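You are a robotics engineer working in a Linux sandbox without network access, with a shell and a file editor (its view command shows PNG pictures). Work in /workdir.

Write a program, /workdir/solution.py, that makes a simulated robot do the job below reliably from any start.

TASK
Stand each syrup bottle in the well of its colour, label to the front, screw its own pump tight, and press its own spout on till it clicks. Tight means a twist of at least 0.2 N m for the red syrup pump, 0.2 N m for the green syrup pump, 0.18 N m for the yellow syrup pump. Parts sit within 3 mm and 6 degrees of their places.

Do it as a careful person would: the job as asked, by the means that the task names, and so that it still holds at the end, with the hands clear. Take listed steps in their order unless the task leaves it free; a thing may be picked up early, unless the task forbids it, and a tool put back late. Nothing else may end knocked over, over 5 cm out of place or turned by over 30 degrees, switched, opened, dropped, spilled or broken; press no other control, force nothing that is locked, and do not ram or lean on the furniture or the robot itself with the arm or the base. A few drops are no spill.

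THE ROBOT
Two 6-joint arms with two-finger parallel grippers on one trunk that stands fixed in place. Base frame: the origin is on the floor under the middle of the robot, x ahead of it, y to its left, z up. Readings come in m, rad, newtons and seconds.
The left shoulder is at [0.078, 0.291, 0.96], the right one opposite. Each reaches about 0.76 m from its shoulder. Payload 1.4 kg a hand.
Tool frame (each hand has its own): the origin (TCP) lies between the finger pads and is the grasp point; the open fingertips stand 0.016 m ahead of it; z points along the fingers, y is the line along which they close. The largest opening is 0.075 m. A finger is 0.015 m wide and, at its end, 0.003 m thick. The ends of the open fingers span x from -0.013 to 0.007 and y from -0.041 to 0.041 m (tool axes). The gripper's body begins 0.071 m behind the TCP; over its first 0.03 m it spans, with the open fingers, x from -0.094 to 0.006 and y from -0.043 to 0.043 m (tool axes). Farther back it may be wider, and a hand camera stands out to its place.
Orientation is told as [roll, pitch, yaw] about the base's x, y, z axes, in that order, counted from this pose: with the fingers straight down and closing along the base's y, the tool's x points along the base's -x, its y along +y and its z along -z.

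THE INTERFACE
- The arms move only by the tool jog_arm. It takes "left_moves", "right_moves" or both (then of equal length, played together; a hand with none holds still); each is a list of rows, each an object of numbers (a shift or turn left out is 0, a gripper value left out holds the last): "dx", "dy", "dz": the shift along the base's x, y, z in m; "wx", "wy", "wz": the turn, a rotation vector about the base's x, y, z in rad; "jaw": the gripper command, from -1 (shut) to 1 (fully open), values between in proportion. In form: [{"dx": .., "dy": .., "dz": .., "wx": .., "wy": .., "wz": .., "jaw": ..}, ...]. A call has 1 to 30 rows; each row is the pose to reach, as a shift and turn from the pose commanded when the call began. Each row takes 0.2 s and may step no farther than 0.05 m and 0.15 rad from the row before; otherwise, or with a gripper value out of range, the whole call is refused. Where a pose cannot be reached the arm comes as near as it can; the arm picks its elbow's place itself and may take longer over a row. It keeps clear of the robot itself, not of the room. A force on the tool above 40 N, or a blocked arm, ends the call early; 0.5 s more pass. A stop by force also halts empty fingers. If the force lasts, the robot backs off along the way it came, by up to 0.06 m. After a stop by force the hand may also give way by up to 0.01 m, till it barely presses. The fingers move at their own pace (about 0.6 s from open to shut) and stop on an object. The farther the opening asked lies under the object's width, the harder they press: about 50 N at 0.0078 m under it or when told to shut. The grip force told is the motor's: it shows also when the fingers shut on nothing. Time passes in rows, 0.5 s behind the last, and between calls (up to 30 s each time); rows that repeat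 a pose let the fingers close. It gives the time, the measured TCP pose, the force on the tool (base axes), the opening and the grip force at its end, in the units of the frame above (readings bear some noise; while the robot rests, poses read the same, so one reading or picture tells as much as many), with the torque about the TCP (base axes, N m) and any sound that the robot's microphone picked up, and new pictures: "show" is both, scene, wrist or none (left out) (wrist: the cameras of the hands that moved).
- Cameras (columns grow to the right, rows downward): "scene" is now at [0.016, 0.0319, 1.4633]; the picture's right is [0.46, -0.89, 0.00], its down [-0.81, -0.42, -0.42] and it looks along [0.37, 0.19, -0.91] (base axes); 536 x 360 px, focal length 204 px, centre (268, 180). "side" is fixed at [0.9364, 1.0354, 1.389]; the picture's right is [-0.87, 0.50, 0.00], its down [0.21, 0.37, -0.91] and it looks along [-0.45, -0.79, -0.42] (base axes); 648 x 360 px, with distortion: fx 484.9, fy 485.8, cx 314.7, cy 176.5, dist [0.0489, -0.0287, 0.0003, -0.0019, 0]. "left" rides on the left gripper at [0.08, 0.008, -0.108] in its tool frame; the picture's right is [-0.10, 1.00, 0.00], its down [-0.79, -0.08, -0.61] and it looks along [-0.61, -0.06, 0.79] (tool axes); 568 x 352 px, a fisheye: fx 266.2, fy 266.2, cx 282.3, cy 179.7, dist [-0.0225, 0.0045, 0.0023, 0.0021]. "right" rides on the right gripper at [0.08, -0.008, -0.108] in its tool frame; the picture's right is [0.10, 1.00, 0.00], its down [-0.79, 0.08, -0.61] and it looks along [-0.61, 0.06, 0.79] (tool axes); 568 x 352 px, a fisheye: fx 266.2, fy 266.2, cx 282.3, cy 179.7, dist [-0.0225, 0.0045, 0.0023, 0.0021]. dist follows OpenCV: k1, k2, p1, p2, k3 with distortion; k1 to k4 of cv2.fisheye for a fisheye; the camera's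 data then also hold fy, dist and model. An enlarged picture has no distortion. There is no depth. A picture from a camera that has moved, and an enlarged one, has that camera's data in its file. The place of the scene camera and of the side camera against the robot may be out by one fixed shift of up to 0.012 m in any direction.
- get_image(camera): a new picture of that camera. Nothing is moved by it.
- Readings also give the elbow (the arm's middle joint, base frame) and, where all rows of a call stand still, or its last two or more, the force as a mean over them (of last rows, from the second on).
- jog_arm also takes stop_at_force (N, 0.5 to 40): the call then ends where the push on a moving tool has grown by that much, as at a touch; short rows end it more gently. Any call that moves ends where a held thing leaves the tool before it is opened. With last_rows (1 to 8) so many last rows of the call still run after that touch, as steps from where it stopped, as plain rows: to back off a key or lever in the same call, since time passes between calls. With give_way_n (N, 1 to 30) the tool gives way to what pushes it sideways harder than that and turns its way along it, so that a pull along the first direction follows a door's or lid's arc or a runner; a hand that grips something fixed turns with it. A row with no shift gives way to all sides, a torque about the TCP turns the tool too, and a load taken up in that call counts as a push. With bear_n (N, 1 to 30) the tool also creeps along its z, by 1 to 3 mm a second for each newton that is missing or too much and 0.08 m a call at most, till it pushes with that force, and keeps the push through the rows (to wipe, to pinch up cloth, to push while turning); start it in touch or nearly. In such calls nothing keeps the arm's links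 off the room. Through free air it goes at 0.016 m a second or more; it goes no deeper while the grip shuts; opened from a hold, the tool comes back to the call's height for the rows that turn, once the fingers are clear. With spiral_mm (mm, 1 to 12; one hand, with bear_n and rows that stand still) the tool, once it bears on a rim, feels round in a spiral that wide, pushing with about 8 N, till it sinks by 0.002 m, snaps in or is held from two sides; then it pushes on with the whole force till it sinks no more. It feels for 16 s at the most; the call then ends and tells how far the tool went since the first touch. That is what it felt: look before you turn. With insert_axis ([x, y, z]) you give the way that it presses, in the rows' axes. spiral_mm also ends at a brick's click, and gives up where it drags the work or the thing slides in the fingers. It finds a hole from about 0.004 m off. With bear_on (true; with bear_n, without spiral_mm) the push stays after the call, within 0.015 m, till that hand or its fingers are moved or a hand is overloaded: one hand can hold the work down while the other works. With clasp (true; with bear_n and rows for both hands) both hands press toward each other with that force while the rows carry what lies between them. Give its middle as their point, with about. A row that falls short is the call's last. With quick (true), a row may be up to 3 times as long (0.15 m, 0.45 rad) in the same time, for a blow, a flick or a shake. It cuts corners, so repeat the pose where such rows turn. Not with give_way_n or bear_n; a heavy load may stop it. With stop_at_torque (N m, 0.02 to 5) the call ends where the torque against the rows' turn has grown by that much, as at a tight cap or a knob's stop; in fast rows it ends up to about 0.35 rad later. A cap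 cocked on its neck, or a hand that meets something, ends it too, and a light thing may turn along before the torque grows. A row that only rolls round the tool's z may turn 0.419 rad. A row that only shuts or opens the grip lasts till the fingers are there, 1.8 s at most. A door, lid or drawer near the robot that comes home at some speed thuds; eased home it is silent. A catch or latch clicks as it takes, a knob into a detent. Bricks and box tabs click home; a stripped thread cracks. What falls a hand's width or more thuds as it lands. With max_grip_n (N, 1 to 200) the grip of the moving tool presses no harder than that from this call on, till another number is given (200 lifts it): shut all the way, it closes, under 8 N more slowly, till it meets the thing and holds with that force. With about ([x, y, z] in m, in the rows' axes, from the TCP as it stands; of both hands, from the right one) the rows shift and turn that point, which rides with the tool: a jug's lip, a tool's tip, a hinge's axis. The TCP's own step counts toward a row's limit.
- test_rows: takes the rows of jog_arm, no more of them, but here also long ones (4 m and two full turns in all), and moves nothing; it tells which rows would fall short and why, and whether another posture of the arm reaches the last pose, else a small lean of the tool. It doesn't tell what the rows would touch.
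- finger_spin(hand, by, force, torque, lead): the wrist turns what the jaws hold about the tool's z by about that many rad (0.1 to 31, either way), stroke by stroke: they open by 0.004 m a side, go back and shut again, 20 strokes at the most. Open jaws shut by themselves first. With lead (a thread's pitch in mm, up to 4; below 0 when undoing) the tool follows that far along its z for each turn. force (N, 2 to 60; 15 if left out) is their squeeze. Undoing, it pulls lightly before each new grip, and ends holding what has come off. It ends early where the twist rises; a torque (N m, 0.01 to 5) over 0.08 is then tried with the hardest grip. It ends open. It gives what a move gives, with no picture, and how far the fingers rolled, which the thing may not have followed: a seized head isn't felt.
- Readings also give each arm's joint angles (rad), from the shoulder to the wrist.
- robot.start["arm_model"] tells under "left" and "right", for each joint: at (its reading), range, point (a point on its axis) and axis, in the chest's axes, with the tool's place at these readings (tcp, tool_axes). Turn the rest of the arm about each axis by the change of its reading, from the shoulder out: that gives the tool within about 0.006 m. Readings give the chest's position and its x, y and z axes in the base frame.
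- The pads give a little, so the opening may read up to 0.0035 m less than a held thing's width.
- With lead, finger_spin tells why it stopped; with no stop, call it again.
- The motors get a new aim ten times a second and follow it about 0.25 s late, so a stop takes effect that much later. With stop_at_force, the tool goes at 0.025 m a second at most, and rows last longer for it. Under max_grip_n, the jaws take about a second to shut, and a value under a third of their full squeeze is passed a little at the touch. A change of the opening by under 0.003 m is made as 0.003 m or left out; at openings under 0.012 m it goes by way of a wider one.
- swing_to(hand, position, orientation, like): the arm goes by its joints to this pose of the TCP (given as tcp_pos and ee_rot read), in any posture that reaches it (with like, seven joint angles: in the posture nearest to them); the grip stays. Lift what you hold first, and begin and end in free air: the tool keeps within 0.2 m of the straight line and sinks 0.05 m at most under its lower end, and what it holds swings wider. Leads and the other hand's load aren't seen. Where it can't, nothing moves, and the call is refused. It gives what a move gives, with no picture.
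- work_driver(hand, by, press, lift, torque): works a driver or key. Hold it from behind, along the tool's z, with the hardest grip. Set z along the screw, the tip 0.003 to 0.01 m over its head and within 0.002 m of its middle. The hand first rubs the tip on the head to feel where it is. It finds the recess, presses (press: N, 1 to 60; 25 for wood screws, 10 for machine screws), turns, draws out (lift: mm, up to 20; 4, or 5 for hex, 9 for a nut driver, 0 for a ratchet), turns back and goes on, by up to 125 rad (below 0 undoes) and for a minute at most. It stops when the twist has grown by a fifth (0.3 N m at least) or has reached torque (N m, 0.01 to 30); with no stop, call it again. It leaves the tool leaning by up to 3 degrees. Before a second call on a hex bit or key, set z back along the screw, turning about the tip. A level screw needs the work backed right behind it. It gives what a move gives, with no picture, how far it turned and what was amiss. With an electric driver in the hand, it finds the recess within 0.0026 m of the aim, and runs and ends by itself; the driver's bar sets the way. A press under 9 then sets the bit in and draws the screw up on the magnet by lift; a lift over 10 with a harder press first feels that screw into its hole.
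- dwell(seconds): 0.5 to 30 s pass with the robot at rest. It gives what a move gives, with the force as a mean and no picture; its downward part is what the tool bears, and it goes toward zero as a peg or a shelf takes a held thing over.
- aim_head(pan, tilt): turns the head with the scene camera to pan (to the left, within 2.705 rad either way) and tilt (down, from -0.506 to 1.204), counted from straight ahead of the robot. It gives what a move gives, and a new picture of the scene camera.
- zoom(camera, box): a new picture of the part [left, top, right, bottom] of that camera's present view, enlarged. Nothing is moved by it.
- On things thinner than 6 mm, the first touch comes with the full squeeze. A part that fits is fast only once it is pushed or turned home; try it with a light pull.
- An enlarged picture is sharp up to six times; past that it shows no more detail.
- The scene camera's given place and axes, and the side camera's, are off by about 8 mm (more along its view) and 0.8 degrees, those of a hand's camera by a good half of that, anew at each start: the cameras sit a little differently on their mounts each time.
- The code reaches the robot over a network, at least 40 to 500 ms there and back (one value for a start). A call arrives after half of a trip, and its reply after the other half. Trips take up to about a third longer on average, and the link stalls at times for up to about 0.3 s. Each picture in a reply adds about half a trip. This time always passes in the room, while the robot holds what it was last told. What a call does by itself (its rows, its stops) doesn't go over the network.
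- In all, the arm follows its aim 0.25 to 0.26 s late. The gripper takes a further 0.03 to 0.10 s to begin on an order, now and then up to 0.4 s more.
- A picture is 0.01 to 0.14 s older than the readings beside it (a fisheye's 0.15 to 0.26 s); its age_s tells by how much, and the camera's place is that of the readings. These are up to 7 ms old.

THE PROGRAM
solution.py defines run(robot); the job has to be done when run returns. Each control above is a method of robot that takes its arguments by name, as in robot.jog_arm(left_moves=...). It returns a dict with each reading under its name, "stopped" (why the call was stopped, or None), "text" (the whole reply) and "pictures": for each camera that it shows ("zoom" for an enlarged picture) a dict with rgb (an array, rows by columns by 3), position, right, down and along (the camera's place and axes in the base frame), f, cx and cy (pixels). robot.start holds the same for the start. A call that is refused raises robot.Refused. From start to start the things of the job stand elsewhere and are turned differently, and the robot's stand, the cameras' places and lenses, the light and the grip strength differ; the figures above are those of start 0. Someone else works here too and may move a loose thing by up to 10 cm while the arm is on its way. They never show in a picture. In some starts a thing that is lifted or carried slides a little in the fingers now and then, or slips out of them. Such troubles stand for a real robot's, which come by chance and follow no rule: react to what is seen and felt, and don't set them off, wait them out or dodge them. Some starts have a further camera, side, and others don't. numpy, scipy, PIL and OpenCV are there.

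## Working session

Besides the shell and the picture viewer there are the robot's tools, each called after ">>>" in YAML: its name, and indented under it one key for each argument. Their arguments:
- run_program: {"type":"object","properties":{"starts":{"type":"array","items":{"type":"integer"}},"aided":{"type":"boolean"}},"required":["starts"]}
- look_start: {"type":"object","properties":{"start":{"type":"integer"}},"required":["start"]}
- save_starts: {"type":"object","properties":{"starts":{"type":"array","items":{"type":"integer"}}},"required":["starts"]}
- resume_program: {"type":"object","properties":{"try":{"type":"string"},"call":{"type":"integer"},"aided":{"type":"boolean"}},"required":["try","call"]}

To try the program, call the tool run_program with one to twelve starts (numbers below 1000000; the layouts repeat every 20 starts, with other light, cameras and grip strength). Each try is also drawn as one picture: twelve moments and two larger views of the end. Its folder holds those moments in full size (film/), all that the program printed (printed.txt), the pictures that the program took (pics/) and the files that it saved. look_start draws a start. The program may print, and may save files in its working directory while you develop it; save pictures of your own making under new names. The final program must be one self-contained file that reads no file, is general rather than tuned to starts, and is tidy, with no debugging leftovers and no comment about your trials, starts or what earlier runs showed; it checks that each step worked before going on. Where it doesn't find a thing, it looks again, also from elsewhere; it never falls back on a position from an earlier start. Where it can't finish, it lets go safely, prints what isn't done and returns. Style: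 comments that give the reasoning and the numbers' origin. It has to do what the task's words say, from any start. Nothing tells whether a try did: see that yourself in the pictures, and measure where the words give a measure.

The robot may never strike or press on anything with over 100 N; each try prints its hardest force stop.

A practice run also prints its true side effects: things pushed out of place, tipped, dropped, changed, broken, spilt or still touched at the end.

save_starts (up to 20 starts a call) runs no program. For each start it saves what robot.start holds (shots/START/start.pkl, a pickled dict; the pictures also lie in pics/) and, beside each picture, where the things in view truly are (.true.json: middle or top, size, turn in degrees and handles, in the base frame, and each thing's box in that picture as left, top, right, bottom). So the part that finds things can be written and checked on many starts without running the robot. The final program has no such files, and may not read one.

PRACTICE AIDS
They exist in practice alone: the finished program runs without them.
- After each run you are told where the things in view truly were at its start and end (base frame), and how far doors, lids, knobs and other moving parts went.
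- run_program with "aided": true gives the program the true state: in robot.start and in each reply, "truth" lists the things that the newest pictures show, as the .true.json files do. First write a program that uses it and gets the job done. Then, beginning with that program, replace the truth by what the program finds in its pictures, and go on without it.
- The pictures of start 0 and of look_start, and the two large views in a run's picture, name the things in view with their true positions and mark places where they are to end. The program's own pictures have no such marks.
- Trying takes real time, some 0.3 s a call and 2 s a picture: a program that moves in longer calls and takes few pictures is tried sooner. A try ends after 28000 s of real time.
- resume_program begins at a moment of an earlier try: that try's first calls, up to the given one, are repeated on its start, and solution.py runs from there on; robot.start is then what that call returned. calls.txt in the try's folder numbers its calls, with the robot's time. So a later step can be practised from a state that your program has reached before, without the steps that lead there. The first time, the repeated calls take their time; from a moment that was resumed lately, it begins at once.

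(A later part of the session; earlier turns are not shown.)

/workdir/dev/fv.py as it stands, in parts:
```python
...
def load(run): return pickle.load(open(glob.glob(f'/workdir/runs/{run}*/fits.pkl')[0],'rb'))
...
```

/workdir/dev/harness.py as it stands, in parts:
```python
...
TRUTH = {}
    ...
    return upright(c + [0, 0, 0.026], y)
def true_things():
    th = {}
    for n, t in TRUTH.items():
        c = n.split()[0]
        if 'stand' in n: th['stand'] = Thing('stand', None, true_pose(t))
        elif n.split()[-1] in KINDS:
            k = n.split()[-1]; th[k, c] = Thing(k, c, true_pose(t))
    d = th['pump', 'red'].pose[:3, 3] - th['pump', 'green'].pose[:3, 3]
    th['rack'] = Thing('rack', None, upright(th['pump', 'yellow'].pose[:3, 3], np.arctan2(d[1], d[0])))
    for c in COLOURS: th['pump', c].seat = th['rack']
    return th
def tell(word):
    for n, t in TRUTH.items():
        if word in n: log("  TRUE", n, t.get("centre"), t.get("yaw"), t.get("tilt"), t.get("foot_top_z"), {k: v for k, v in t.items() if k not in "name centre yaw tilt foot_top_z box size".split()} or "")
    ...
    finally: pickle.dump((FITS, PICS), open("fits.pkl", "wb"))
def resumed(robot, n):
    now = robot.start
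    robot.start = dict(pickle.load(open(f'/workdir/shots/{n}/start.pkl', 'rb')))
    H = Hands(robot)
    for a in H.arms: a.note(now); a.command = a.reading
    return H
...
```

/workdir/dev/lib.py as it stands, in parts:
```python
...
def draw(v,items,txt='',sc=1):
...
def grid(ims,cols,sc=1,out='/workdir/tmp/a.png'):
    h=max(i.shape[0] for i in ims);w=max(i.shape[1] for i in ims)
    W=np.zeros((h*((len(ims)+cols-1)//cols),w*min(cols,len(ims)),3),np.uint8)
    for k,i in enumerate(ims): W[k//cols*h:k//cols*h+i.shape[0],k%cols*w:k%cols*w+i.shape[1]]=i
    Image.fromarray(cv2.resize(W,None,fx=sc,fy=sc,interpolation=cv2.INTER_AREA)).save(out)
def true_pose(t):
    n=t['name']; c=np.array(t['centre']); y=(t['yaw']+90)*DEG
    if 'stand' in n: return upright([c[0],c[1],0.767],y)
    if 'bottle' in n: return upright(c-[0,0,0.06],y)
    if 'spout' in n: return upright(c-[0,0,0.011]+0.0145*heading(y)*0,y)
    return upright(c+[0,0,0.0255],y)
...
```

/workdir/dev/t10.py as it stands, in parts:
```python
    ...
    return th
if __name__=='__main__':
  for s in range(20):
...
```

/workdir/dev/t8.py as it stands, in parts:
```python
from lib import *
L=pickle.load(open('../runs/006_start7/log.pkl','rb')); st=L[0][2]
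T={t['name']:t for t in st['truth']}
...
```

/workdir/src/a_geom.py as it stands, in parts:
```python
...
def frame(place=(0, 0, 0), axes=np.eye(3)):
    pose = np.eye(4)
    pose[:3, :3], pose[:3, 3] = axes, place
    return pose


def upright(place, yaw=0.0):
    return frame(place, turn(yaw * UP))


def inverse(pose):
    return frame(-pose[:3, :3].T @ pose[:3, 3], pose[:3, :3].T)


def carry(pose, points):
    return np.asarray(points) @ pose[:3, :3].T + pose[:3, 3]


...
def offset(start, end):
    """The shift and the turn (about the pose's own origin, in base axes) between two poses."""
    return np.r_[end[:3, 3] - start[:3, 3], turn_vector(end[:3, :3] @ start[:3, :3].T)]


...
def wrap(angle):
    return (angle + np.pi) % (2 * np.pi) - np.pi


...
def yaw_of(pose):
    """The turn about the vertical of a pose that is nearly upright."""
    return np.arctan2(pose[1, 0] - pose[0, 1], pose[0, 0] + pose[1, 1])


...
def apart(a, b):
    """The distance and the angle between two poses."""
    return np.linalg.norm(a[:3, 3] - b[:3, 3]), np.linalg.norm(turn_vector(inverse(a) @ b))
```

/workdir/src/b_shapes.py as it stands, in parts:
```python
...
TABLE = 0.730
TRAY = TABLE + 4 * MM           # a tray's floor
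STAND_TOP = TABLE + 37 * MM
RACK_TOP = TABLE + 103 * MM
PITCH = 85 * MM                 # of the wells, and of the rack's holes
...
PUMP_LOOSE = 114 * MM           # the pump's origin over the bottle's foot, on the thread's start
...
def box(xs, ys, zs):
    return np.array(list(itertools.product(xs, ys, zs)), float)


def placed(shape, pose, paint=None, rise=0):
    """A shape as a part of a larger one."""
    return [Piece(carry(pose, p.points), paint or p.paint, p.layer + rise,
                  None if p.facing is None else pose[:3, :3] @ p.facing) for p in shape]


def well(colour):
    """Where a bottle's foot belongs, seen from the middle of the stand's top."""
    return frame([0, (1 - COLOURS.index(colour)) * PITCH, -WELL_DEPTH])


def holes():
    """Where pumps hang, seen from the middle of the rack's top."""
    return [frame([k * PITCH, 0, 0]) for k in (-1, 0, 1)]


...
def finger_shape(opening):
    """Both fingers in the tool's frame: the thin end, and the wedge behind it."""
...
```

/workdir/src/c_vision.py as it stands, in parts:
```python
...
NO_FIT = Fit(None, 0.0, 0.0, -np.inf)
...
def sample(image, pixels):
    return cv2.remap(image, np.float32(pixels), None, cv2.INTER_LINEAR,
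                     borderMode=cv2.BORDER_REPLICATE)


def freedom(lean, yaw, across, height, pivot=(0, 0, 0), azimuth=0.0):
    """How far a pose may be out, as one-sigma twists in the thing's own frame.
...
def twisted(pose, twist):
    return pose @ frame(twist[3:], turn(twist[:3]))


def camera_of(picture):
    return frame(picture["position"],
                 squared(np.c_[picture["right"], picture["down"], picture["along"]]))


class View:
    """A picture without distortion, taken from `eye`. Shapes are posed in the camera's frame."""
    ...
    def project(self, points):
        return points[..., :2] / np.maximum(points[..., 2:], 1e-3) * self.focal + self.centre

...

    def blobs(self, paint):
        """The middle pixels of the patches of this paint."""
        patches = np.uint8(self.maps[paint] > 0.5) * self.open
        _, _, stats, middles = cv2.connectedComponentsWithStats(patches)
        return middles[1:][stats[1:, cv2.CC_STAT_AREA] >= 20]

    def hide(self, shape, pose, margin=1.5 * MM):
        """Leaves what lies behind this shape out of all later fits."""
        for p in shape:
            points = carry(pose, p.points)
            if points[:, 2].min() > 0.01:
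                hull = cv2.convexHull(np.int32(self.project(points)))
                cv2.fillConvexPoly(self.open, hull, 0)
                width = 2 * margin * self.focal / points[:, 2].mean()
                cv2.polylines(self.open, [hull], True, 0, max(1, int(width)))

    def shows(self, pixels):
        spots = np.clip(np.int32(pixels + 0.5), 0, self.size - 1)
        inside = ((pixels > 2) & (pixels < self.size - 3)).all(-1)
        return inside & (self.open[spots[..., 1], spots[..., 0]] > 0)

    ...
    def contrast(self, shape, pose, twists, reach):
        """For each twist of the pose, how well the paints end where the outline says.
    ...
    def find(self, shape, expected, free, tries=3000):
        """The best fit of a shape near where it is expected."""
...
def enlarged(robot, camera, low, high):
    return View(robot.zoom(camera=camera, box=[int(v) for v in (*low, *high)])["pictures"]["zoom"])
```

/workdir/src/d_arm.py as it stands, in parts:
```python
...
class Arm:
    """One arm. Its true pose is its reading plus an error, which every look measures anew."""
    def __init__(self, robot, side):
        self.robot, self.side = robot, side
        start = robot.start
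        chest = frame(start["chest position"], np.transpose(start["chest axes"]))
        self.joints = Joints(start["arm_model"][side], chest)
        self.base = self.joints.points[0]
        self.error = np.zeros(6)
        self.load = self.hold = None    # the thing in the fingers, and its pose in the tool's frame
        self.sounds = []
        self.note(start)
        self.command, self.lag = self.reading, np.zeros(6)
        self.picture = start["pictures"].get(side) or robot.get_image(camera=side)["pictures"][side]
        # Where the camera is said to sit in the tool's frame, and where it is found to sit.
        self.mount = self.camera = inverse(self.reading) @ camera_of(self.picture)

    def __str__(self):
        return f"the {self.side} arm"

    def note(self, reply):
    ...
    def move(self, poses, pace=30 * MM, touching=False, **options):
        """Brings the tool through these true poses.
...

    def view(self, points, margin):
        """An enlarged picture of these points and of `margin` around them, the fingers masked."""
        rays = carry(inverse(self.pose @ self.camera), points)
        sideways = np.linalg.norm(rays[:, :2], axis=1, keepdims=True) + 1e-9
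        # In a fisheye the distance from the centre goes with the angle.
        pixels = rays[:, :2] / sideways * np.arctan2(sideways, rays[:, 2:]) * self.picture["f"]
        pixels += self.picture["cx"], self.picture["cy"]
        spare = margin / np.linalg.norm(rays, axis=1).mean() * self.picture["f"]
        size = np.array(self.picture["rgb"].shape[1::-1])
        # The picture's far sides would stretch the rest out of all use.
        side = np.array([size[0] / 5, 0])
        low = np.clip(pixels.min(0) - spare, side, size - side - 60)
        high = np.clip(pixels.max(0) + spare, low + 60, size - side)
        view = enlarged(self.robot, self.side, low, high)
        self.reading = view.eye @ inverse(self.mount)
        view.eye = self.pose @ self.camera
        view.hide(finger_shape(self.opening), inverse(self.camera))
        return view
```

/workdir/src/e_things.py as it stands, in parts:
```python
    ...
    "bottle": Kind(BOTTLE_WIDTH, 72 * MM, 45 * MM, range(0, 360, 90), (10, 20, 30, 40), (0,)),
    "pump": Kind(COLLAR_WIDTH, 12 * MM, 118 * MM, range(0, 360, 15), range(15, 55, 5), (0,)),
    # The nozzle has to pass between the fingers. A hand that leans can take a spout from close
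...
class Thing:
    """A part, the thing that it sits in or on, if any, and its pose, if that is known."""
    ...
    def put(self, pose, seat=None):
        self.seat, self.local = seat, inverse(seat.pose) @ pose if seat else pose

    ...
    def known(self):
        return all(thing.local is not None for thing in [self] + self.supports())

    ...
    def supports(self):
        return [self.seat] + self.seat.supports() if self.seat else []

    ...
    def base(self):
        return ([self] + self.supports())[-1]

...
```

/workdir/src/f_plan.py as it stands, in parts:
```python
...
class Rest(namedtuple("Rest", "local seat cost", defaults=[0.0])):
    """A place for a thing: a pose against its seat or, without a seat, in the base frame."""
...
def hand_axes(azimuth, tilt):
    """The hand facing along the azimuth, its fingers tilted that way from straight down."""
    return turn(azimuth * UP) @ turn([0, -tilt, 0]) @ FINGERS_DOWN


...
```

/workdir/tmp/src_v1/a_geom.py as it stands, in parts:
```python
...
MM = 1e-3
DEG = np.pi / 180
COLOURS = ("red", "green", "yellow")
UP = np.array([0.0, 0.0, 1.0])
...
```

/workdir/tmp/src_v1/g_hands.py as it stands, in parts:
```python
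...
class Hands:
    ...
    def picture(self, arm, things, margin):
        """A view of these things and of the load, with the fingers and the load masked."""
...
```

View /workdir/tmp/a.png

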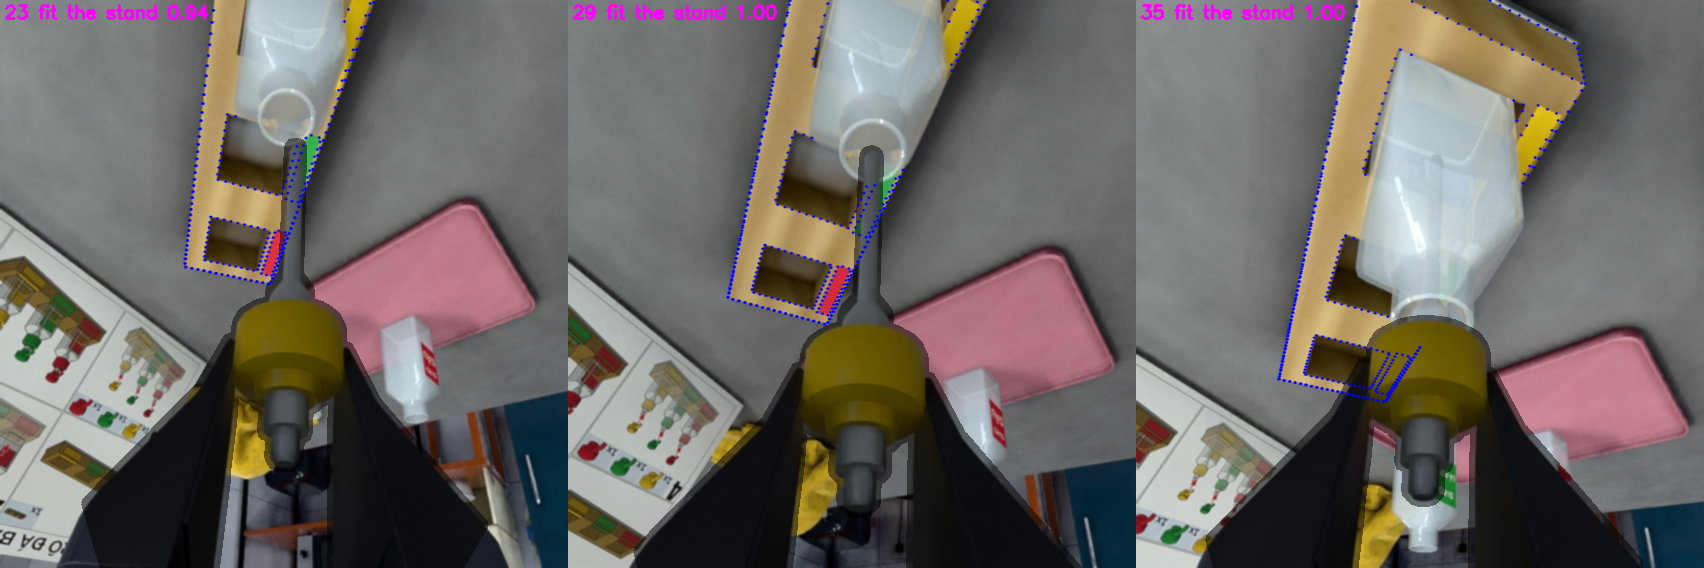

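```bash
cd /workdir; python3 - <<'P'
s=open('src/e_things.py').read()
s=s.replace("range(0, 360, 15), range(15, 55, 5), (0,)),","range(0, 360, 15), range(15, 70, 5), (0,)),")
open('src/e_things.py','w').write(s)
s=open('src/d_arm.py').read()
a=s.index('    def view(self, points, margin):')
s=s[:a]+'''    def pixels(self, pose, spots):
        """Where the hand's camera shows these points when the tool has this pose."""
        rays = carry(inverse(pose @ self.camera), spots)
        sideways = np.linalg.norm(rays[:, :2], axis=1, keepdims=True) + 1e-9
        # In a fisheye the distance from the centre goes with the angle.
        pixels = rays[:, :2] / sideways * np.arctan2(sideways, rays[:, 2:]) * self.picture["f"]
        return pixels + (self.picture["cx"], self.picture["cy"])

    def sees(self, pose, spots):
        """The share of these points that lies well within the field, when the tool has this pose."""
        pixels = self.pixels(pose, spots)
        return ((pixels > self.field[0] + 20) & (pixels < self.field[1] - 20)).all(1).mean()

    def view(self, spots, margin):
        """An enlarged picture of these points and of `margin` around them, the fingers masked."""
        pixels = self.pixels(self.pose, spots)
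        distance = np.linalg.norm(spots - (self.pose @ self.camera)[:3, 3], axis=1).mean()
        spare = margin / distance * self.picture["f"]
        low = np.clip(pixels.min(0) - spare, self.field[0], self.field[1] - 60)
        high = np.clip(pixels.max(0) + spare, low + 60, self.field[1])
        view = enlarged(self.robot, self.side, low, high)
        self.reading = view.eye @ inverse(self.mount)
        view.eye = self.pose @ self.camera
        view.hide(finger_shape(self.opening), inverse(self.camera))
        return view
'''
s=s.replace('''        self.mount = self.camera = inverse(self.reading) @ camera_of(self.picture)
''','''        self.mount = self.camera = inverse(self.reading) @ camera_of(self.picture)
        # The picture's far sides would stretch the rest of an enlargement out of all use.
        height, width = self.picture["rgb"].shape[:2]
        self.field = np.array([[0.2 * width, 0], [0.8 * width, height]])
''')
open('src/d_arm.py','w').write(s)
s=open('src/c_vision.py').read()
s=s.replace('''    def blobs(self, paint):
        """The middle pixels of the patches of this paint."""
        patches = np.uint8(self.maps[paint] > 0.5) * self.open
        _, _, stats, middles = cv2.connectedComponentsWithStats(patches)
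        return middles[1:][stats[1:, cv2.CC_STAT_AREA] >= 20]

    def hide(self, shape, pose, margin=1.5 * MM):
        """Leaves what lies behind this shape out of all later fits."""
        for p in shape:
            points = carry(pose, p.points)
            if points[:, 2].min() > 0.01:
                hull = cv2.convexHull(np.int32(self.project(points)))
                cv2.fillConvexPoly(self.open, hull, 0)
                width = 2 * margin * self.focal / points[:, 2].mean()
                cv2.polylines(self.open, [hull], True, 0, max(1, int(width)))
''','''    def without(self, shape, pose, margin):
        """The mask of what can be seen, less this shape and a margin around it."""
        mask = self.open.copy()
        for p in shape:
            points = carry(pose, p.points)
            if points[:, 2].min() > 0.01:
                hull = cv2.convexHull(np.int32(self.project(points)))
                cv2.fillConvexPoly(mask, hull, 0)
                width = 2 * margin * self.focal / points[:, 2].mean()
                cv2.polylines(mask, [hull], True, 0, max(1, int(width)))
        return mask

    def hide(self, shape, pose, margin=1.5 * MM):
        """Leaves what lies behind this shape out of all later fits."""
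        self.open = self.without(shape, pose, margin)

    def blobs(self, paint, mask):
        """The middle pixels of the patches of this paint."""
        _, _, stats, middles = cv2.connectedComponentsWithStats(mask * (self.maps[paint] > 0.5))
        return middles[1:][stats[1:, cv2.CC_STAT_AREA] >= 20]
''')
open('src/c_vision.py','w').write(s)
P
cat > src/g_bench.py <<'P'
# ---------------------------------------------------------------- finding the things

WORK_AREA = np.array([[0.27, -0.45], [0.70, 0.62]])     # where the arms can work on the table
FOUND = 0.6     # the share of an outline that must lie on edges for a thing to count as found
LEVELS = {"stand": STAND_TOP, "rack": RACK_TOP, "bottle": TRAY, "spout": TRAY}


def central(views, spot):
    """The view that shows a point nearest to its middle."""
    return min(views, key=lambda view: np.linalg.norm(view.pixels(spot) - view.centre))


def marks(thing):
    """The patches of colour by which a thing is looked for, and where they lie on it."""
    if thing.kind == "stand":
        return [(colour, [-36 * MM, well(colour)[1, 3], 0]) for colour in COLOURS]
    if thing.kind == "rack":
        return [(colour, hole[:3, 3] + 14 * MM * UP) for colour in COLOURS for hole in holes()]
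    return [(thing.colour, np.array({"bottle": (-24, 0, 60), "spout": (-4, 0, 16)}[thing.kind]) * MM)]


class Bench:
    """The things of the job, and what pictures tell of their places."""

    def __init__(self):
        self.stand, self.rack = Thing("stand"), Thing("rack")
        # The surest ones come first, so that their colours don't mislead the search for the rest.
        self.parts = {(kind, colour): Thing(kind, colour)
                      for kind in ("pump", "spout", "bottle") for colour in COLOURS}
        self.things = [self.stand, self.rack, *self.parts.values()]
        self.extent = None      # the hull of the things as first found, which is surely all table

    @property
    def standing(self):
        """The things whose places are known, which leaves out one that is carried."""
        return [thing for thing in self.things if thing.known]

    def columns(self, but=None):
        return [column for thing in self.standing if thing is not but for column in thing.columns()]

    def group(self, base, but=None):
        return [base] + [thing for thing in self.standing
                         if base in thing.supports() and but not in [thing] + thing.supports()]

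    def free_holes(self):
        taken = [pump.pose for pump in self.group(self.rack)[1:]]
        return [hole for hole in holes()
                if all(apart(self.rack.pose @ hole, pose)[0] > PITCH / 2 for pose in taken)]

    def fit(self, view, group, free, tries=3000):
        """Fits things as one body, less what other things hide of them."""
        thing, eye = group[0], view.eye[:3, 3]
        distance = np.linalg.norm(thing.middle - eye)
        shape = []
        for other in self.standing:
            pose = inverse(thing.pose) @ other.pose
            if other in group:
                shape += placed(other.shape, pose, rise=3 * len(other.supports()))
            elif other not in thing.supports() and (
                    thing in other.supports() or other is not self.stand
                    and np.linalg.norm(other.middle - eye) < distance):
                shape += placed(other.shape, pose, "cover", 20)
        return view.find(shape, inverse(view.eye) @ thing.pose, free, tries)

    def try_out(self, views, thing, rests, yaw, across):
        """Puts a thing where it fits best, near one of these places; tells whether it fits there."""
        best, best_rest = NO_FIT, None
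        for rest in rests:
            thing.put(rest.pose, rest.seat)
            view, middle = central(views, thing.middle), thing.points.mean(0)
            free = freedom(0.7 * DEG, yaw * (thing.kind != "pump"), across, across, middle)
            fit = self.fit(view, self.group(thing), free)
            if fit.score > FOUND and fit.shown > 0.5 and fit.merit > best.merit:
                # A camera tells a direction well and a distance badly, but the height is known.
                spot = view.spot(view.project(carry(fit.pose, middle)), thing.middle[2])
                pose = upright(spot, yaw_of(view.eye @ fit.pose)) @ frame(-middle)
                best, best_rest = fit, rest if rest.seat else Rest(pose, None)
        thing.put(*(best_rest.pose, best_rest.seat) if best_rest else [None])
        return thing.known

    def guesses(self, views, thing):
        """The few places where patches of colour that are not accounted for look most like a thing."""
        taken = [p for other in self.standing for p in placed(other.shape, other.pose)
                 if p.paint in COLOURS]
        chance = np.random.default_rng(0).normal(size=(200, 6))
        scored = []
        for view, (paint, mark) in itertools.product(views, marks(thing)):
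            twists = chance @ freedom(0, 5 * DEG, 3 * MM, 0, mark).T
            for pixel in view.blobs(paint, view.without(taken, inverse(view.eye), 3 * MM)):
                spot = view.spot(pixel, LEVELS[thing.kind] + mark[2])
                if (np.clip(spot[:2], *WORK_AREA) != spot[:2]).any() or central(views, spot) is not view:
                    continue
                for yaw in range(0, 180 if thing is self.rack else 360, 15):
                    pose = upright(spot, yaw * DEG) @ frame(-np.array(mark))
                    scores = view.contrast(thing.shape, inverse(view.eye) @ pose, twists, 3 * MM)
                    scored.append((scores.max(), twisted(pose, twists[scores.argmax()])))
        return [Rest(pose, None) for _, pose in sorted(scored, key=lambda item: -item[0])[:5]]

    def seats(self, thing):
        """The seats in which a part may be without having been put there."""
        if thing.kind == "pump":
            bottle = self.parts["bottle", thing.colour]
            return ([Rest(hole, self.rack) for hole in (self.free_holes() if self.rack.known else [])]
                    + [Rest(frame(PUMP_LOOSE * UP), bottle)] * bottle.fast)
        return []

    def track(self, views, thing):
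        return self.try_out(views, thing, [Rest(thing.pose, None)], 3 * DEG, 9 * MM)

    def seek(self, views, thing):
        rests = self.seats(thing) + (self.guesses(views, thing) if thing.kind in LEVELS else [])
        return self.try_out(views, thing, rests, 5 * DEG, 5 * MM)

    def free_spots(self, views):
        """Places where a loose thing can stand: plain table or plain tray for 40 mm around."""
        cell = 5 * MM
        xs, ys = np.meshgrid(*(np.arange(*ends, cell) for ends in WORK_AREA.T))
        things = [p for thing in self.standing for p in placed(thing.shape, thing.pose)]
        rests = []
        for paint, height in (("grey", TABLE), ("pink", TRAY)):
            spots = np.dstack([xs, ys, np.full(xs.shape, height)])
            plain = np.zeros(xs.shape, bool)
            for view in views:
                ground = view.without(things, inverse(view.eye), 3 * MM) * view.maps[paint]
                pixels = view.pixels(spots)
                plain |= view.shows(pixels) & (sample(ground, pixels) > 0.5)
            room = cv2.distanceTransform(np.uint8(plain), cv2.DIST_L2, 5) * cell
            for spot, radius in zip(spots[::5, ::5].reshape(-1, 3), room[::5, ::5].ravel()):
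                if radius > 40 * MM and cv2.pointPolygonTest(self.extent, spot[:2].tolist(), False) > 0:
                    rests.append(Rest(frame(spot), None, 3 * np.exp((40 * MM - radius) / (10 * MM))))
        return rests
P
cat > dev/x20.py <<'P'
def experiment(robot):
    arms=[Arm(robot,s) for s in ('left','right')]
    for arm in arms:
        side=np.sign(arm.base[1])
        arm.move([frame([0.22, 0.5 * side, 1.0], hand_axes(40 * DEG * side, 15 * DEG))],45*MM)
    head=robot.aim_head(pan=0.2,tilt=1.0)['pictures']['scene']
    views=head_views(robot,View(head))
    pickle.dump(([v.picture_ for v in views],dict(TRUTH)),open('tiles.pkl','wb'))
def head_views(robot, wide):
    views = []
    for y in (-0.17, 0.1, 0.37):
        corners = wide.pixels(box(WORK_AREA[:, 0], (y - 0.16, y + 0.16), (TABLE, TABLE + 0.14)))
        views.append(enlarged(robot, "scene", np.maximum(corners.min(0), 0), np.minimum(corners.max(0), wide.size)))
    return views
P
python3 - <<'P'
s=open('/workdir/dev/harness.py').read()
a=s.index('def true_things():'); b=s.index('def tell(word)')
s=s[:a]+s[b:]
a=s.index('def resumed(robot, n):')
s=s[:a]
open('/workdir/dev/harness.py','w').write(s)
P
dev/build.sh x20.py; cd dev; python3 t10.py | cut -d'|' -f2; python3 - <<'P'
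import pickle
print([ (s,round(pickle.load(open(f'/workdir/shots/{s}/start.pkl','rb'))['pictures']['scene']['f'])) for s in range(20)])
P
```

```text
 r:R65(l25,80) g:R45(l25,80) y:R30(l25,80) 
 r:R45(l30,80) g:L35(l25,80) y:R35(l25,80) 
 r:R60(l30,80) g:R45(l30,80) y:R30(r30,80) 
 r:R50(l35,80) g:R35(l30,80) y:R25(r25,80) 
 r:R65(l30,80) g:L45(l30,80) y:R40(l35,80) 
 r:R65(l35,80) g:R45(l30,80) y:R30(r30,80) 
 r:R45(l25,80) g:R40(l25,80) y:R35(r30,80) 
 r:R55(l25,80) g:R50(l25,80) y:R45(l30,80) 
 y:R55(l30,80) g:R40(l25,80) r:R35(l25,80) 
 r:R60(l25,80) g:R40(l25,80) y:R30(l25,80) 
 r:L55(l25,80) g:L35(l25,80) y:R40(l25,80) 
 y:R50(l25,80) g:R40(l25,80) r:R35(l25,80) 
 r:L55(l25,80) g:L35(l25,80) y:R40(l25,80) 
 r:R55(l35,80) g:R40(l30,80) y:R30(l25,80) 
 r:L60(l25,80) g:L40(l25,80) y:R45(l30,80) 
 y:R50(l30,80) g:R35(l25,80) r:R35(l25,80) 
 r:R55(l30,80) g:R40(l30,80) y:R30(r30,80) 
 y:R55(l30,80) g:R40(l25,80) r:R35(l25,80) 
 r:R45(l40,80) g:R40(l30,80) y:R40(l25,80) 
 r:later g:R45(l35,80) y:R35(l30,80) r:R35L55(l40,80) 
[(0, 204), (1, 266), (2, 253), (3, 213), (4, 209), (5, 236), (6, 216), (7, 244), (8, 216), (9, 273), (10, 216), (11, 254), (12, 212), (13, 231), (14, 213), (15, 227), (16, 220), (17, 243), (18, 263), (19, 208)]
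```

>>> run_program:
  starts: [20,21,22,23,24,25,26,27,28,29]
  aided: true

```text
start 20: the program ran to its end; ended at 9 s after 6 calls; force stops 0; side effects: none; picture: runs/032_start20/film.png
truly, at the start (base frame, m): syrup stand middle [0.437, 0.131, 0.749], turned -140.0 degrees; red syrup bottle middle [0.436, 0.424, 0.794], turned -83.0 degrees; green syrup bottle middle [0.531, 0.356, 0.794], turned -83.0 degrees; yellow syrup bottle middle [0.363, 0.334, 0.794], turned -83.0 degrees; red syrup pump middle [0.532, -0.193, 0.807], turned -90.0 degrees; red pump spout middle [0.36, -0.108, 0.745], turned -90.0 degrees; green syrup pump middle [0.362, -0.192, 0.807], turned -90.0 degrees; green pump spout middle [0.473, -0.108, 0.745], turned 173.0 degrees; yellow syrup pump middle [0.447, -0.192, 0.807], turned -90.0 degrees; yellow pump spout middle [0.53, -0.109, 0.745], turned -90.0 degrees; syrup pump tray middle [0.448, -0.15, 0.781], turned -90.0 degrees; syrup bottle tray middle [0.442, 0.384, 0.735], turned -83.0 degrees
truly, at the end (base frame, m): syrup stand middle [0.437, 0.131, 0.749], turned -140.0 degrees; red syrup bottle middle [0.436, 0.424, 0.794], turned -83.0 degrees; green syrup bottle middle [0.531, 0.356, 0.794], turned -83.0 degrees; yellow syrup bottle middle [0.363, 0.334, 0.794], turned -83.0 degrees; red syrup pump middle [0.532, -0.193, 0.807], turned -90.0 degrees; red pump spout middle [0.36, -0.108, 0.745], turned -90.0 degrees; green syrup pump middle [0.362, -0.192, 0.807], turned -90.0 degrees; green pump spout middle [0.473, -0.108, 0.745], turned 173.0 degrees; yellow syrup pump middle [0.447, -0.192, 0.807], turned -90.0 degrees; yellow pump spout middle [0.53, -0.109, 0.745], turned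 -90.0 degrees; syrup bottle tray middle [0.442, 0.384, 0.735], turned -83.0 degrees

start 21: the program ran to its end; ended at 7 s after 6 calls; force stops 0; side effects: none; picture: runs/032_start21/film.png
truly, at the start (base frame, m): syrup stand middle [0.419, 0.119, 0.749], turned 162.0 degrees; red syrup bottle middle [0.431, 0.446, 0.794], turned -77.0 degrees; green syrup bottle middle [0.532, 0.387, 0.794], turned -77.0 degrees; yellow syrup bottle middle [0.366, 0.349, 0.794], turned -77.0 degrees; red syrup pump middle [0.518, -0.133, 0.807], turned -87.0 degrees; red pump spout middle [0.342, -0.058, 0.745], turned -87.0 degrees; green syrup pump middle [0.349, -0.141, 0.807], turned -87.0 degrees; green pump spout middle [0.427, -0.053, 0.745], turned -87.0 degrees; yellow syrup pump middle [0.433, -0.137, 0.807], turned -87.0 degrees; yellow pump spout middle [0.512, -0.049, 0.745], turned -87.0 degrees; syrup bottle tray middle [0.44, 0.407, 0.735], turned -77.0 degrees; syrup pump tray middle [0.431, -0.095, 0.781], turned -87.0 degrees
truly, at the end (base frame, m): syrup stand middle [0.419, 0.119, 0.749], turned 162.0 degrees; red syrup bottle middle [0.431, 0.446, 0.794], turned -77.0 degrees; green syrup bottle middle [0.532, 0.387, 0.794], turned -77.0 degrees; yellow syrup bottle middle [0.366, 0.349, 0.794], turned -77.0 degrees; red syrup pump middle [0.518, -0.133, 0.807], turned -87.0 degrees; red pump spout middle [0.342, -0.058, 0.745], turned -87.0 degrees; green syrup pump middle [0.349, -0.141, 0.807], turned -87.0 degrees; green pump spout middle [0.427, -0.053, 0.745], turned -87.0 degrees; yellow syrup pump middle [0.433, -0.137, 0.807], turned -87.0 degrees; yellow pump spout middle [0.512, -0.049, 0.745], turned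 -87.0 degrees; syrup bottle tray middle [0.44, 0.407, 0.735], turned -77.0 degrees

start 22: the program ran to its end; ended at 8 s after 6 calls; force stops 0; side effects: none; picture: runs/032_start22/film.png
truly, at the start (base frame, m): syrup stand middle [0.493, 0.066, 0.749], turned -119.0 degrees; red syrup bottle middle [0.478, 0.369, 0.794], turned -101.0 degrees; green syrup bottle middle [0.547, 0.274, 0.794], turned -101.0 degrees; yellow syrup bottle middle [0.38, 0.306, 0.794], turned -101.0 degrees; red syrup pump middle [0.568, -0.222, 0.807], turned -86.0 degrees; red pump spout middle [0.389, -0.152, 0.745], turned -86.0 degrees; green syrup pump middle [0.398, -0.236, 0.807], turned -86.0 degrees; green pump spout middle [0.474, -0.145, 0.745], turned -86.0 degrees; yellow syrup pump middle [0.483, -0.229, 0.807], turned -86.0 degrees; yellow pump spout middle [0.559, -0.139, 0.745], turned -86.0 degrees; syrup bottle tray middle [0.471, 0.329, 0.735], turned -101.0 degrees; syrup pump tray middle [0.48, -0.187, 0.781], turned -86.0 degrees
truly, at the end (base frame, m): syrup stand middle [0.493, 0.066, 0.749], turned -119.0 degrees; red syrup bottle middle [0.478, 0.369, 0.794], turned -101.0 degrees; green syrup bottle middle [0.547, 0.274, 0.794], turned -101.0 degrees; yellow syrup bottle middle [0.38, 0.306, 0.794], turned -101.0 degrees; red syrup pump middle [0.568, -0.222, 0.807], turned -86.0 degrees; red pump spout middle [0.389, -0.152, 0.745], turned -86.0 degrees; green syrup pump middle [0.398, -0.236, 0.807], turned -86.0 degrees; green pump spout middle [0.474, -0.145, 0.745], turned -86.0 degrees; yellow syrup pump middle [0.483, -0.229, 0.807], turned -86.0 degrees; yellow pump spout middle [0.559, -0.139, 0.745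], turned -86.0 degrees; syrup bottle tray middle [0.471, 0.329, 0.735], turned -101.0 degrees

start 23: the program ran to its end; ended at 9 s after 6 calls; force stops 0; side effects: none; picture: runs/032_start23/film.png
truly, at the start (base frame, m): syrup stand middle [0.48, 0.014, 0.749], turned -139.0 degrees; red syrup bottle middle [0.493, 0.319, 0.794], turned -87.0 degrees; green syrup bottle middle [0.582, 0.244, 0.794], turned -87.0 degrees; yellow syrup bottle middle [0.412, 0.235, 0.794], turned -87.0 degrees; red syrup pump middle [0.587, -0.269, 0.807], turned -94.0 degrees; red pump spout middle [0.42, -0.173, 0.745], turned -94.0 degrees; green syrup pump middle [0.417, -0.257, 0.807], turned -94.0 degrees; green pump spout middle [0.515, -0.196, 0.745], turned -77.0 degrees; yellow syrup pump middle [0.502, -0.263, 0.807], turned -94.0 degrees; yellow pump spout middle [0.59, -0.185, 0.745], turned -94.0 degrees; syrup bottle tray middle [0.495, 0.279, 0.735], turned -87.0 degrees; syrup pump tray middle [0.505, -0.221, 0.781], turned -94.0 degrees
truly, at the end (base frame, m): syrup stand middle [0.48, 0.014, 0.749], turned -139.0 degrees; red syrup bottle middle [0.493, 0.319, 0.794], turned -87.0 degrees; green syrup bottle middle [0.582, 0.244, 0.794], turned -87.0 degrees; yellow syrup bottle middle [0.412, 0.235, 0.794], turned -87.0 degrees; red syrup pump middle [0.587, -0.269, 0.807], turned -94.0 degrees; red pump spout middle [0.42, -0.173, 0.745], turned -94.0 degrees; green syrup pump middle [0.417, -0.257, 0.807], turned -94.0 degrees; green pump spout middle [0.515, -0.196, 0.745], turned -77.0 degrees; yellow syrup pump middle [0.502, -0.263, 0.807], turned -94.0 degrees; yellow pump spout middle [0.59, -0.185, 0.745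], turned -94.0 degrees; syrup bottle tray middle [0.495, 0.279, 0.735], turned -87.0 degrees

start 24: the program ran to its end; ended at 8 s after 6 calls; force stops 0; side effects: none; picture: runs/032_start24/film.png
truly, at the start (base frame, m): syrup stand middle [0.518, 0.104, 0.749], turned -93.0 degrees; red syrup bottle middle [0.468, 0.394, 0.794], turned -86.0 degrees; green syrup bottle middle [0.558, 0.32, 0.794], turned -86.0 degrees; yellow syrup bottle middle [0.388, 0.308, 0.794], turned -86.0 degrees; red syrup pump middle [0.57, -0.177, 0.807], turned -90.0 degrees; red pump spout middle [0.397, -0.093, 0.745], turned -90.0 degrees; green syrup pump middle [0.4, -0.177, 0.807], turned -90.0 degrees; green pump spout middle [0.482, -0.093, 0.745], turned -90.0 degrees; yellow syrup pump middle [0.485, -0.177, 0.807], turned -90.0 degrees; yellow pump spout middle [0.567, -0.093, 0.745], turned -90.0 degrees; syrup bottle tray middle [0.47, 0.354, 0.735], turned -86.0 degrees
truly, at the end (base frame, m): syrup stand middle [0.518, 0.104, 0.749], turned -93.0 degrees; red syrup bottle middle [0.468, 0.394, 0.794], turned -86.0 degrees; green syrup bottle middle [0.558, 0.32, 0.794], turned -86.0 degrees; yellow syrup bottle middle [0.388, 0.308, 0.794], turned -86.0 degrees; red syrup pump middle [0.57, -0.177, 0.807], turned -90.0 degrees; red pump spout middle [0.397, -0.093, 0.745], turned -90.0 degrees; green syrup pump middle [0.4, -0.177, 0.807], turned -90.0 degrees; green pump spout middle [0.482, -0.093, 0.745], turned -90.0 degrees; yellow syrup pump middle [0.485, -0.177, 0.807], turned -90.0 degrees; yellow pump spout middle [0.567, -0.093, 0.745], turned -90.0 degrees; syrup bottle tray middle [0.47, 0.354, 0.735], turned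 -86.0 degrees

start 25: the program ran to its end; ended at 7 s after 6 calls; force stops 0; side effects: none; picture: runs/032_start25/film.png
truly, at the start (base frame, m): syrup stand middle [0.504, 0.044, 0.749], turned -138.0 degrees; red syrup bottle middle [0.506, 0.338, 0.794], turned -93.0 degrees; green syrup bottle middle [0.587, 0.254, 0.794], turned -93.0 degrees; yellow syrup bottle middle [0.417, 0.262, 0.794], turned -93.0 degrees; red syrup pump middle [0.622, -0.225, 0.807], turned -89.0 degrees; red pump spout middle [0.448, -0.144, 0.745], turned -89.0 degrees; green syrup pump middle [0.452, -0.228, 0.807], turned -89.0 degrees; green pump spout middle [0.546, -0.147, 0.745], turned 170.0 degrees; yellow syrup pump middle [0.537, -0.226, 0.807], turned -89.0 degrees; yellow pump spout middle [0.618, -0.141, 0.745], turned -89.0 degrees; syrup bottle tray middle [0.504, 0.298, 0.735], turned -93.0 degrees
truly, at the end (base frame, m): syrup stand middle [0.504, 0.044, 0.749], turned -138.0 degrees; red syrup bottle middle [0.506, 0.338, 0.794], turned -93.0 degrees; green syrup bottle middle [0.587, 0.254, 0.794], turned -93.0 degrees; yellow syrup bottle middle [0.417, 0.262, 0.794], turned -93.0 degrees; red syrup pump middle [0.622, -0.225, 0.807], turned -89.0 degrees; red pump spout middle [0.448, -0.144, 0.745], turned -89.0 degrees; green syrup pump middle [0.452, -0.228, 0.807], turned -89.0 degrees; green pump spout middle [0.546, -0.147, 0.745], turned 170.0 degrees; yellow syrup pump middle [0.537, -0.226, 0.807], turned -89.0 degrees; yellow pump spout middle [0.618, -0.141, 0.745], turned -89.0 degrees; syrup bottle tray middle [0.504, 0.298, 0.735], turned -93.0 degrees

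start 26: the program ran to its end; ended at 8 s after 6 calls; force stops 0; side effects: none; picture: runs/032_start26/film.png
truly, at the start (base frame, m): syrup stand middle [0.441, 0.068, 0.749], turned -65.0 degrees; red syrup bottle middle [0.474, 0.365, 0.794], turned -88.0 degrees; green syrup bottle middle [0.563, 0.288, 0.794], turned -88.0 degrees; yellow syrup bottle middle [0.393, 0.281, 0.794], turned -88.0 degrees; red syrup pump middle [0.574, -0.229, 0.807], turned -86.0 degrees; red pump spout middle [0.397, -0.156, 0.745], turned -86.0 degrees; green syrup pump middle [0.405, -0.239, 0.807], turned -86.0 degrees; green pump spout middle [0.482, -0.15, 0.745], turned -86.0 degrees; yellow syrup pump middle [0.49, -0.234, 0.807], turned -86.0 degrees; yellow pump spout middle [0.567, -0.145, 0.745], turned -86.0 degrees; syrup pump tray middle [0.487, -0.192, 0.781], turned -86.0 degrees; syrup bottle tray middle [0.476, 0.325, 0.735], turned -88.0 degrees
truly, at the end (base frame, m): syrup stand middle [0.441, 0.068, 0.749], turned -65.0 degrees; red syrup bottle middle [0.474, 0.365, 0.794], turned -88.0 degrees; green syrup bottle middle [0.563, 0.288, 0.794], turned -88.0 degrees; yellow syrup bottle middle [0.393, 0.281, 0.794], turned -88.0 degrees; red syrup pump middle [0.574, -0.229, 0.807], turned -86.0 degrees; red pump spout middle [0.397, -0.156, 0.745], turned -86.0 degrees; green syrup pump middle [0.405, -0.239, 0.807], turned -86.0 degrees; green pump spout middle [0.482, -0.15, 0.745], turned -86.0 degrees; yellow syrup pump middle [0.49, -0.234, 0.807], turned -86.0 degrees; yellow pump spout middle [0.567, -0.145, 0.745], turned -86.0 degrees; syrup bottle tray middle [0.476, 0.325, 0.735], turned -88.0 degrees; syrup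 pump tray middle [0.487, -0.192, 0.781], turned -86.0 degrees

start 27: the program ran to its end; ended at 7 s after 6 calls; force stops 0; side effects: none; picture: runs/032_start27/film.png
truly, at the start (base frame, m): syrup stand middle [0.481, 0.117, 0.749], turned -67.0 degrees; red syrup bottle middle [0.479, 0.419, 0.794], turned -96.0 degrees; green syrup bottle middle [0.555, 0.331, 0.794], turned -96.0 degrees; yellow syrup bottle middle [0.386, 0.348, 0.794], turned -96.0 degrees; red syrup pump middle [0.577, -0.18, 0.807], turned -90.0 degrees; red pump spout middle [0.404, -0.097, 0.745], turned -90.0 degrees; green syrup pump middle [0.407, -0.181, 0.807], turned -90.0 degrees; green pump spout middle [0.494, -0.097, 0.745], turned 19.0 degrees; yellow syrup pump middle [0.492, -0.18, 0.807], turned -90.0 degrees; yellow pump spout middle [0.574, -0.096, 0.745], turned -90.0 degrees; syrup bottle tray middle [0.475, 0.379, 0.735], turned -96.0 degrees; syrup pump tray middle [0.492, -0.138, 0.781], turned -90.0 degrees
truly, at the end (base frame, m): syrup stand middle [0.481, 0.117, 0.749], turned -67.0 degrees; red syrup bottle middle [0.479, 0.419, 0.794], turned -96.0 degrees; green syrup bottle middle [0.555, 0.331, 0.794], turned -96.0 degrees; yellow syrup bottle middle [0.386, 0.348, 0.794], turned -96.0 degrees; red syrup pump middle [0.577, -0.18, 0.807], turned -90.0 degrees; red pump spout middle [0.404, -0.097, 0.745], turned -90.0 degrees; green syrup pump middle [0.407, -0.181, 0.807], turned -90.0 degrees; green pump spout middle [0.494, -0.097, 0.745], turned 19.0 degrees; yellow syrup pump middle [0.492, -0.18, 0.807], turned -90.0 degrees; yellow pump spout middle [0.574, -0.096, 0.745], turned -90.0 degrees; syrup bottle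 tray middle [0.475, 0.379, 0.735], turned -96.0 degrees

start 28: the program ran to its end; ended at 8 s after 6 calls; force stops 0; side effects: none; picture: runs/032_start28/film.png
truly, at the start (base frame, m): syrup stand middle [0.446, 0.067, 0.749], turned 26.0 degrees; red syrup bottle middle [0.495, 0.362, 0.794], turned -85.0 degrees; green syrup bottle middle [0.586, 0.29, 0.794], turned -85.0 degrees; yellow syrup bottle middle [0.417, 0.275, 0.794], turned -85.0 degrees; red syrup pump middle [0.567, -0.211, 0.807], turned -88.0 degrees; red pump spout middle [0.392, -0.133, 0.745], turned -88.0 degrees; green syrup pump middle [0.397, -0.217, 0.807], turned -88.0 degrees; green pump spout middle [0.477, -0.13, 0.745], turned -88.0 degrees; yellow syrup pump middle [0.482, -0.214, 0.807], turned -88.0 degrees; yellow pump spout middle [0.562, -0.127, 0.745], turned -88.0 degrees; syrup bottle tray middle [0.498, 0.322, 0.735], turned -85.0 degrees; syrup pump tray middle [0.481, -0.172, 0.781], turned -88.0 degrees
truly, at the end (base frame, m): syrup stand middle [0.446, 0.067, 0.749], turned 26.0 degrees; red syrup bottle middle [0.495, 0.362, 0.794], turned -85.0 degrees; green syrup bottle middle [0.586, 0.29, 0.794], turned -85.0 degrees; yellow syrup bottle middle [0.417, 0.275, 0.794], turned -85.0 degrees; red syrup pump middle [0.567, -0.211, 0.807], turned -88.0 degrees; red pump spout middle [0.392, -0.133, 0.745], turned -88.0 degrees; green syrup pump middle [0.397, -0.217, 0.807], turned -88.0 degrees; green pump spout middle [0.477, -0.13, 0.745], turned -88.0 degrees; yellow syrup pump middle [0.482, -0.214, 0.807], turned -88.0 degrees; yellow pump spout middle [0.562, -0.127, 0.745], turned -88.0 degrees; syrup bottle tray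 middle [0.498, 0.322, 0.735], turned -85.0 degrees

start 29: the program ran to its end; ended at 9 s after 6 calls; force stops 0; side effects: none; picture: runs/032_start29/film.png
truly, at the start (base frame, m): syrup stand middle [0.437, 0.11, 0.749], turned -131.0 degrees; red syrup bottle middle [0.475, 0.425, 0.794], turned -86.0 degrees; green syrup bottle middle [0.566, 0.352, 0.794], turned -86.0 degrees; yellow syrup bottle middle [0.396, 0.338, 0.794], turned -86.0 degrees; red syrup pump middle [0.57, -0.177, 0.807], turned -90.0 degrees; red pump spout middle [0.397, -0.093, 0.745], turned -90.0 degrees; green syrup pump middle [0.4, -0.177, 0.807], turned -90.0 degrees; green pump spout middle [0.476, -0.095, 0.745], turned -128.0 degrees; yellow syrup pump middle [0.485, -0.177, 0.807], turned -90.0 degrees; yellow pump spout middle [0.567, -0.093, 0.745], turned -90.0 degrees; syrup bottle tray middle [0.478, 0.385, 0.735], turned -86.0 degrees; syrup pump tray middle [0.485, -0.135, 0.781], turned -90.0 degrees
truly, at the end (base frame, m): syrup stand middle [0.437, 0.11, 0.749], turned -131.0 degrees; red syrup bottle middle [0.475, 0.425, 0.794], turned -86.0 degrees; green syrup bottle middle [0.566, 0.352, 0.794], turned -86.0 degrees; yellow syrup bottle middle [0.396, 0.338, 0.794], turned -86.0 degrees; red syrup pump middle [0.57, -0.177, 0.807], turned -90.0 degrees; red pump spout middle [0.397, -0.093, 0.745], turned -90.0 degrees; green syrup pump middle [0.4, -0.177, 0.807], turned -90.0 degrees; green pump spout middle [0.476, -0.095, 0.745], turned -128.0 degrees; yellow syrup pump middle [0.485, -0.177, 0.807], turned -90.0 degrees; yellow pump spout middle [0.567, -0.093, 0.745], turned -90.0 degrees; syrup bottle tray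 middle [0.478, 0.385, 0.735], turned -86.0 degrees
```

```bash
cd /workdir/dev; cat > t15.py <<'P'
from lib import *
import sys
def tiles(d):
    P,T=pickle.load(open(d+'/tiles.pkl','rb'))
    return [View(dict(p,rgb=cv2.imdecode(p['rgb'],1))) for p in P],T
def truepose(T,t):
    if t.kind=='rack': 
        d=np.subtract(T['red syrup pump']['centre'],T['green syrup pump']['centre']); return upright(np.r_[T['yellow syrup pump']['centre'][:2],0.833],np.arctan2(d[1],d[0]))
    n={'stand':'syrup stand','bottle':f'{t.colour} syrup bottle','pump':f'{t.colour} syrup pump','spout':f'{t.colour} pump spout'}[t.kind]
    P=true_pose(T[n]); return P@frame([0.0145,0,0]) if t.kind=='spout' else P
FL=[]
_f=Bench.fit
def f(self,view,group,free,tries=3000):
    r=_f(self,view,group,free,tries); FL.append(r); return r
Bench.fit=f
if __name__=='__main__':
  for d in sorted(glob.glob('../runs/'+sys.argv[1])):
    V,T=tiles(d); B=Bench(); t0=time.time(); out=[]; ref=None
    for t in B.things:
        FL.clear(); ok=B.seek(V,t)
        if not ok: out.append(f'{t.kind[:2]}{(t.colour or " ")[0]} MISSING {max([x.score for x in FL]+[0]):.2f}'); continue
        o=offset(truepose(T,t),t.pose); ref=o[:2] if ref is None else ref
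        best=max(FL,key=lambda x:x.merit)
        other=[x.score for x in FL if x.pose is not None and apart(x.pose,best.pose)[0]>0.02]
        yaw=0 if t.kind=='pump' else o[5]/DEG if t.kind!='rack' else wrap(2*o[5])/2/DEG
        e=(o[:2]-(ref if t.kind!='stand' else 0))*1e3
        out.append(f'{t.kind[:2]}{(t.colour or " ")[0]} {e[0]:.0f},{e[1]:.0f},{yaw:.0f} s{best.score*100:.0f}/{max(other+[0])*100:.0f}')
    t1=time.time()
    print(d[-7:],'f%d'%V[1].focal,' | '.join(out),'%.0fs'%(t1-t0),flush=True)
    if len(sys.argv)>2:
        B.extent=cv2.convexHull(np.float32(np.vstack([t.spots for t in B.standing])[:,:2]))
        R=B.free_spots(V); ims=[]
        for v in V:
            im=draw(v,[(t.shape,inverse(v.eye)@t.pose) for t in B.standing])
            for r in R: cv2.circle(im,tuple(np.int32(v.pixels(r.pose[:3,3]))),3,(0,int(255-80*r.cost),255),-1)
            ims.append(im)
        grid(ims,3,0.95)
P
python3 t15.py '032_start2*'; python3 t15.py '032_start23' x
```

```text
start20 f609 st  -1,14,-0 s71/0 | ra  -4,-9,-0 s91/70 | pur -4,-9,0 s100/0 | pug -4,-8,0 s97/0 | puy MISSING 0.59 | spr -5,-4,-2 s85/57 | spg -4,-5,-1 s92/0 | spy MISSING 0.53 | bor -98,-544,-70 s79/54 | bog MISSING 0.51 | boy MISSING 0.51 17s
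start21 f603 st  -10,-12,-0 s100/0 | ra  2,-3,0 s92/64 | pur 2,-3,0 s84/0 | pug 1,-4,0 s97/0 | puy MISSING 0.50 | spr -1,-1,-0 s85/45 | spg -0,-2,0 s89/0 | spy MISSING 0.51 | bor -106,-517,-74 s74/51 | bog MISSING 0.51 | boy MISSING 0.45 17s
start22 f607 st  -9,5,-0 s75/0 | ra  -0,-0,-0 s79/53 | pur -0,-1,0 s100/0 | pug 0,-0,0 s97/0 | puy -0,-0,0 s100/0 | spr -0,0,1 s84/79 | spg -1,-0,-0 s89/0 | spy -2,1,1 s84/46 | bor -102,-523,-36 s77/41 | bog MISSING 0.00 | boy MISSING 0.44 14s
start23 f606 st  1,-6,-1 s71/0 | ra  2,2,-0 s90/53 | pur 2,2,0 s100/0 | pug 2,2,0 s100/0 | puy 2,2,0 s71/0 | spr 2,1,0 s82/40 | spg 2,1,-1 s88/0 | spy MISSING 0.49 | bor MISSING 0.29 | bog MISSING 0.00 | boy MISSING 0.38 12s
start24 f604 st  26,13,0 s75/0 | ra  1,-7,1 s94/0 | pur 1,-6,0 s100/0 | pug 1,-8,0 s100/0 | puy 1,-7,0 s81/0 | spr -2,-4,1 s84/39 | spg 1,-4,0 s89/0 | spy 5,-4,0 s79/59 | bor MISSING 0.30 | bog MISSING 0.00 | boy 88,-302,-10 s48/69 12s
start25 f609 st  15,-5,1 s69/0 | ra  5,-4,1 s88/67 | pur 5,-2,0 s100/0 | pug 5,-4,0 s100/0 | puy 5,-4,0 s97/0 | spr 2,-2,1 s79/59 | spg 5,-2,1 s92/0 | spy 6,-1,2 s97/43 | bor -74,-488,-50 s62/41 | bog MISSING 0.00 | boy MISSING 0.46 12s
start26 f607 st  10,-3,-1 s77/0 | ra  -3,-6,-1 s79/64 | pur -3,-7,0 s100/0 | pug -3,-5,0 s100/0 | puy -3,-6,0 s77/0 | spr -4,-3,-1 s79/42 | spg -3,-5,-1 s87/0 | spy MISSING 0.53 | bor 78,-603,-91 s43/64 | bog MISSING 0.00 | boy MISSING 0.42 11s
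start27 f607 st  10,13,0 s80/0 | ra  1,-8,1 s93/0 | pur 1,-7,0 s100/0 | pug 1,-9,0 s97/0 | puy 1,-8,0 s94/0 | spr -2,-4,0 s89/53 | spg 1,-4,0 s95/0 | spy 4,-3,2 s84/56 | bor -96,-529,-53 s85/38 | bog MISSING 0.00 | boy MISSING 0.41 12s
start28 f606 st  -15,4,0 s91/0 | ra  1,1,0 s90/71 | pur 1,1,0 s90/0 | pug 1,1,0 s100/0 | puy MISSING 0.59 | spr 1,0,1 s70/78 | spg 0,1,2 s97/44 | spy -183,150,-84 s61/0 | bor MISSING 0.54 | bog MISSING 0.46 | boy MISSING 0.59 15s
start29 f602 st  -20,-7,-0 s76/0 | ra  -2,2,-0 s93/60 | pur -2,1,0 s100/0 | pug -2,3,0 s94/0 | puy MISSING 0.59 | spr -1,2,0 s87/39 | spg -2,1,-0 s95/0 | spy MISSING 0.00 | bor MISSING 0.36 | bog MISSING 0.44 | boy MISSING 0.42 15s
start23 f606 st  1,-6,-1 s71/0 | ra  2,2,-0 s90/53 | pur 2,2,0 s100/0 | pug 2,2,0 s100/0 | puy 2,2,0 s71/0 | spr 2,1,0 s82/40 | spg 2,1,-1 s88/0 | spy MISSING 0.49 | bor MISSING 0.29 | bog MISSING 0.00 | boy MISSING 0.38 13s
```

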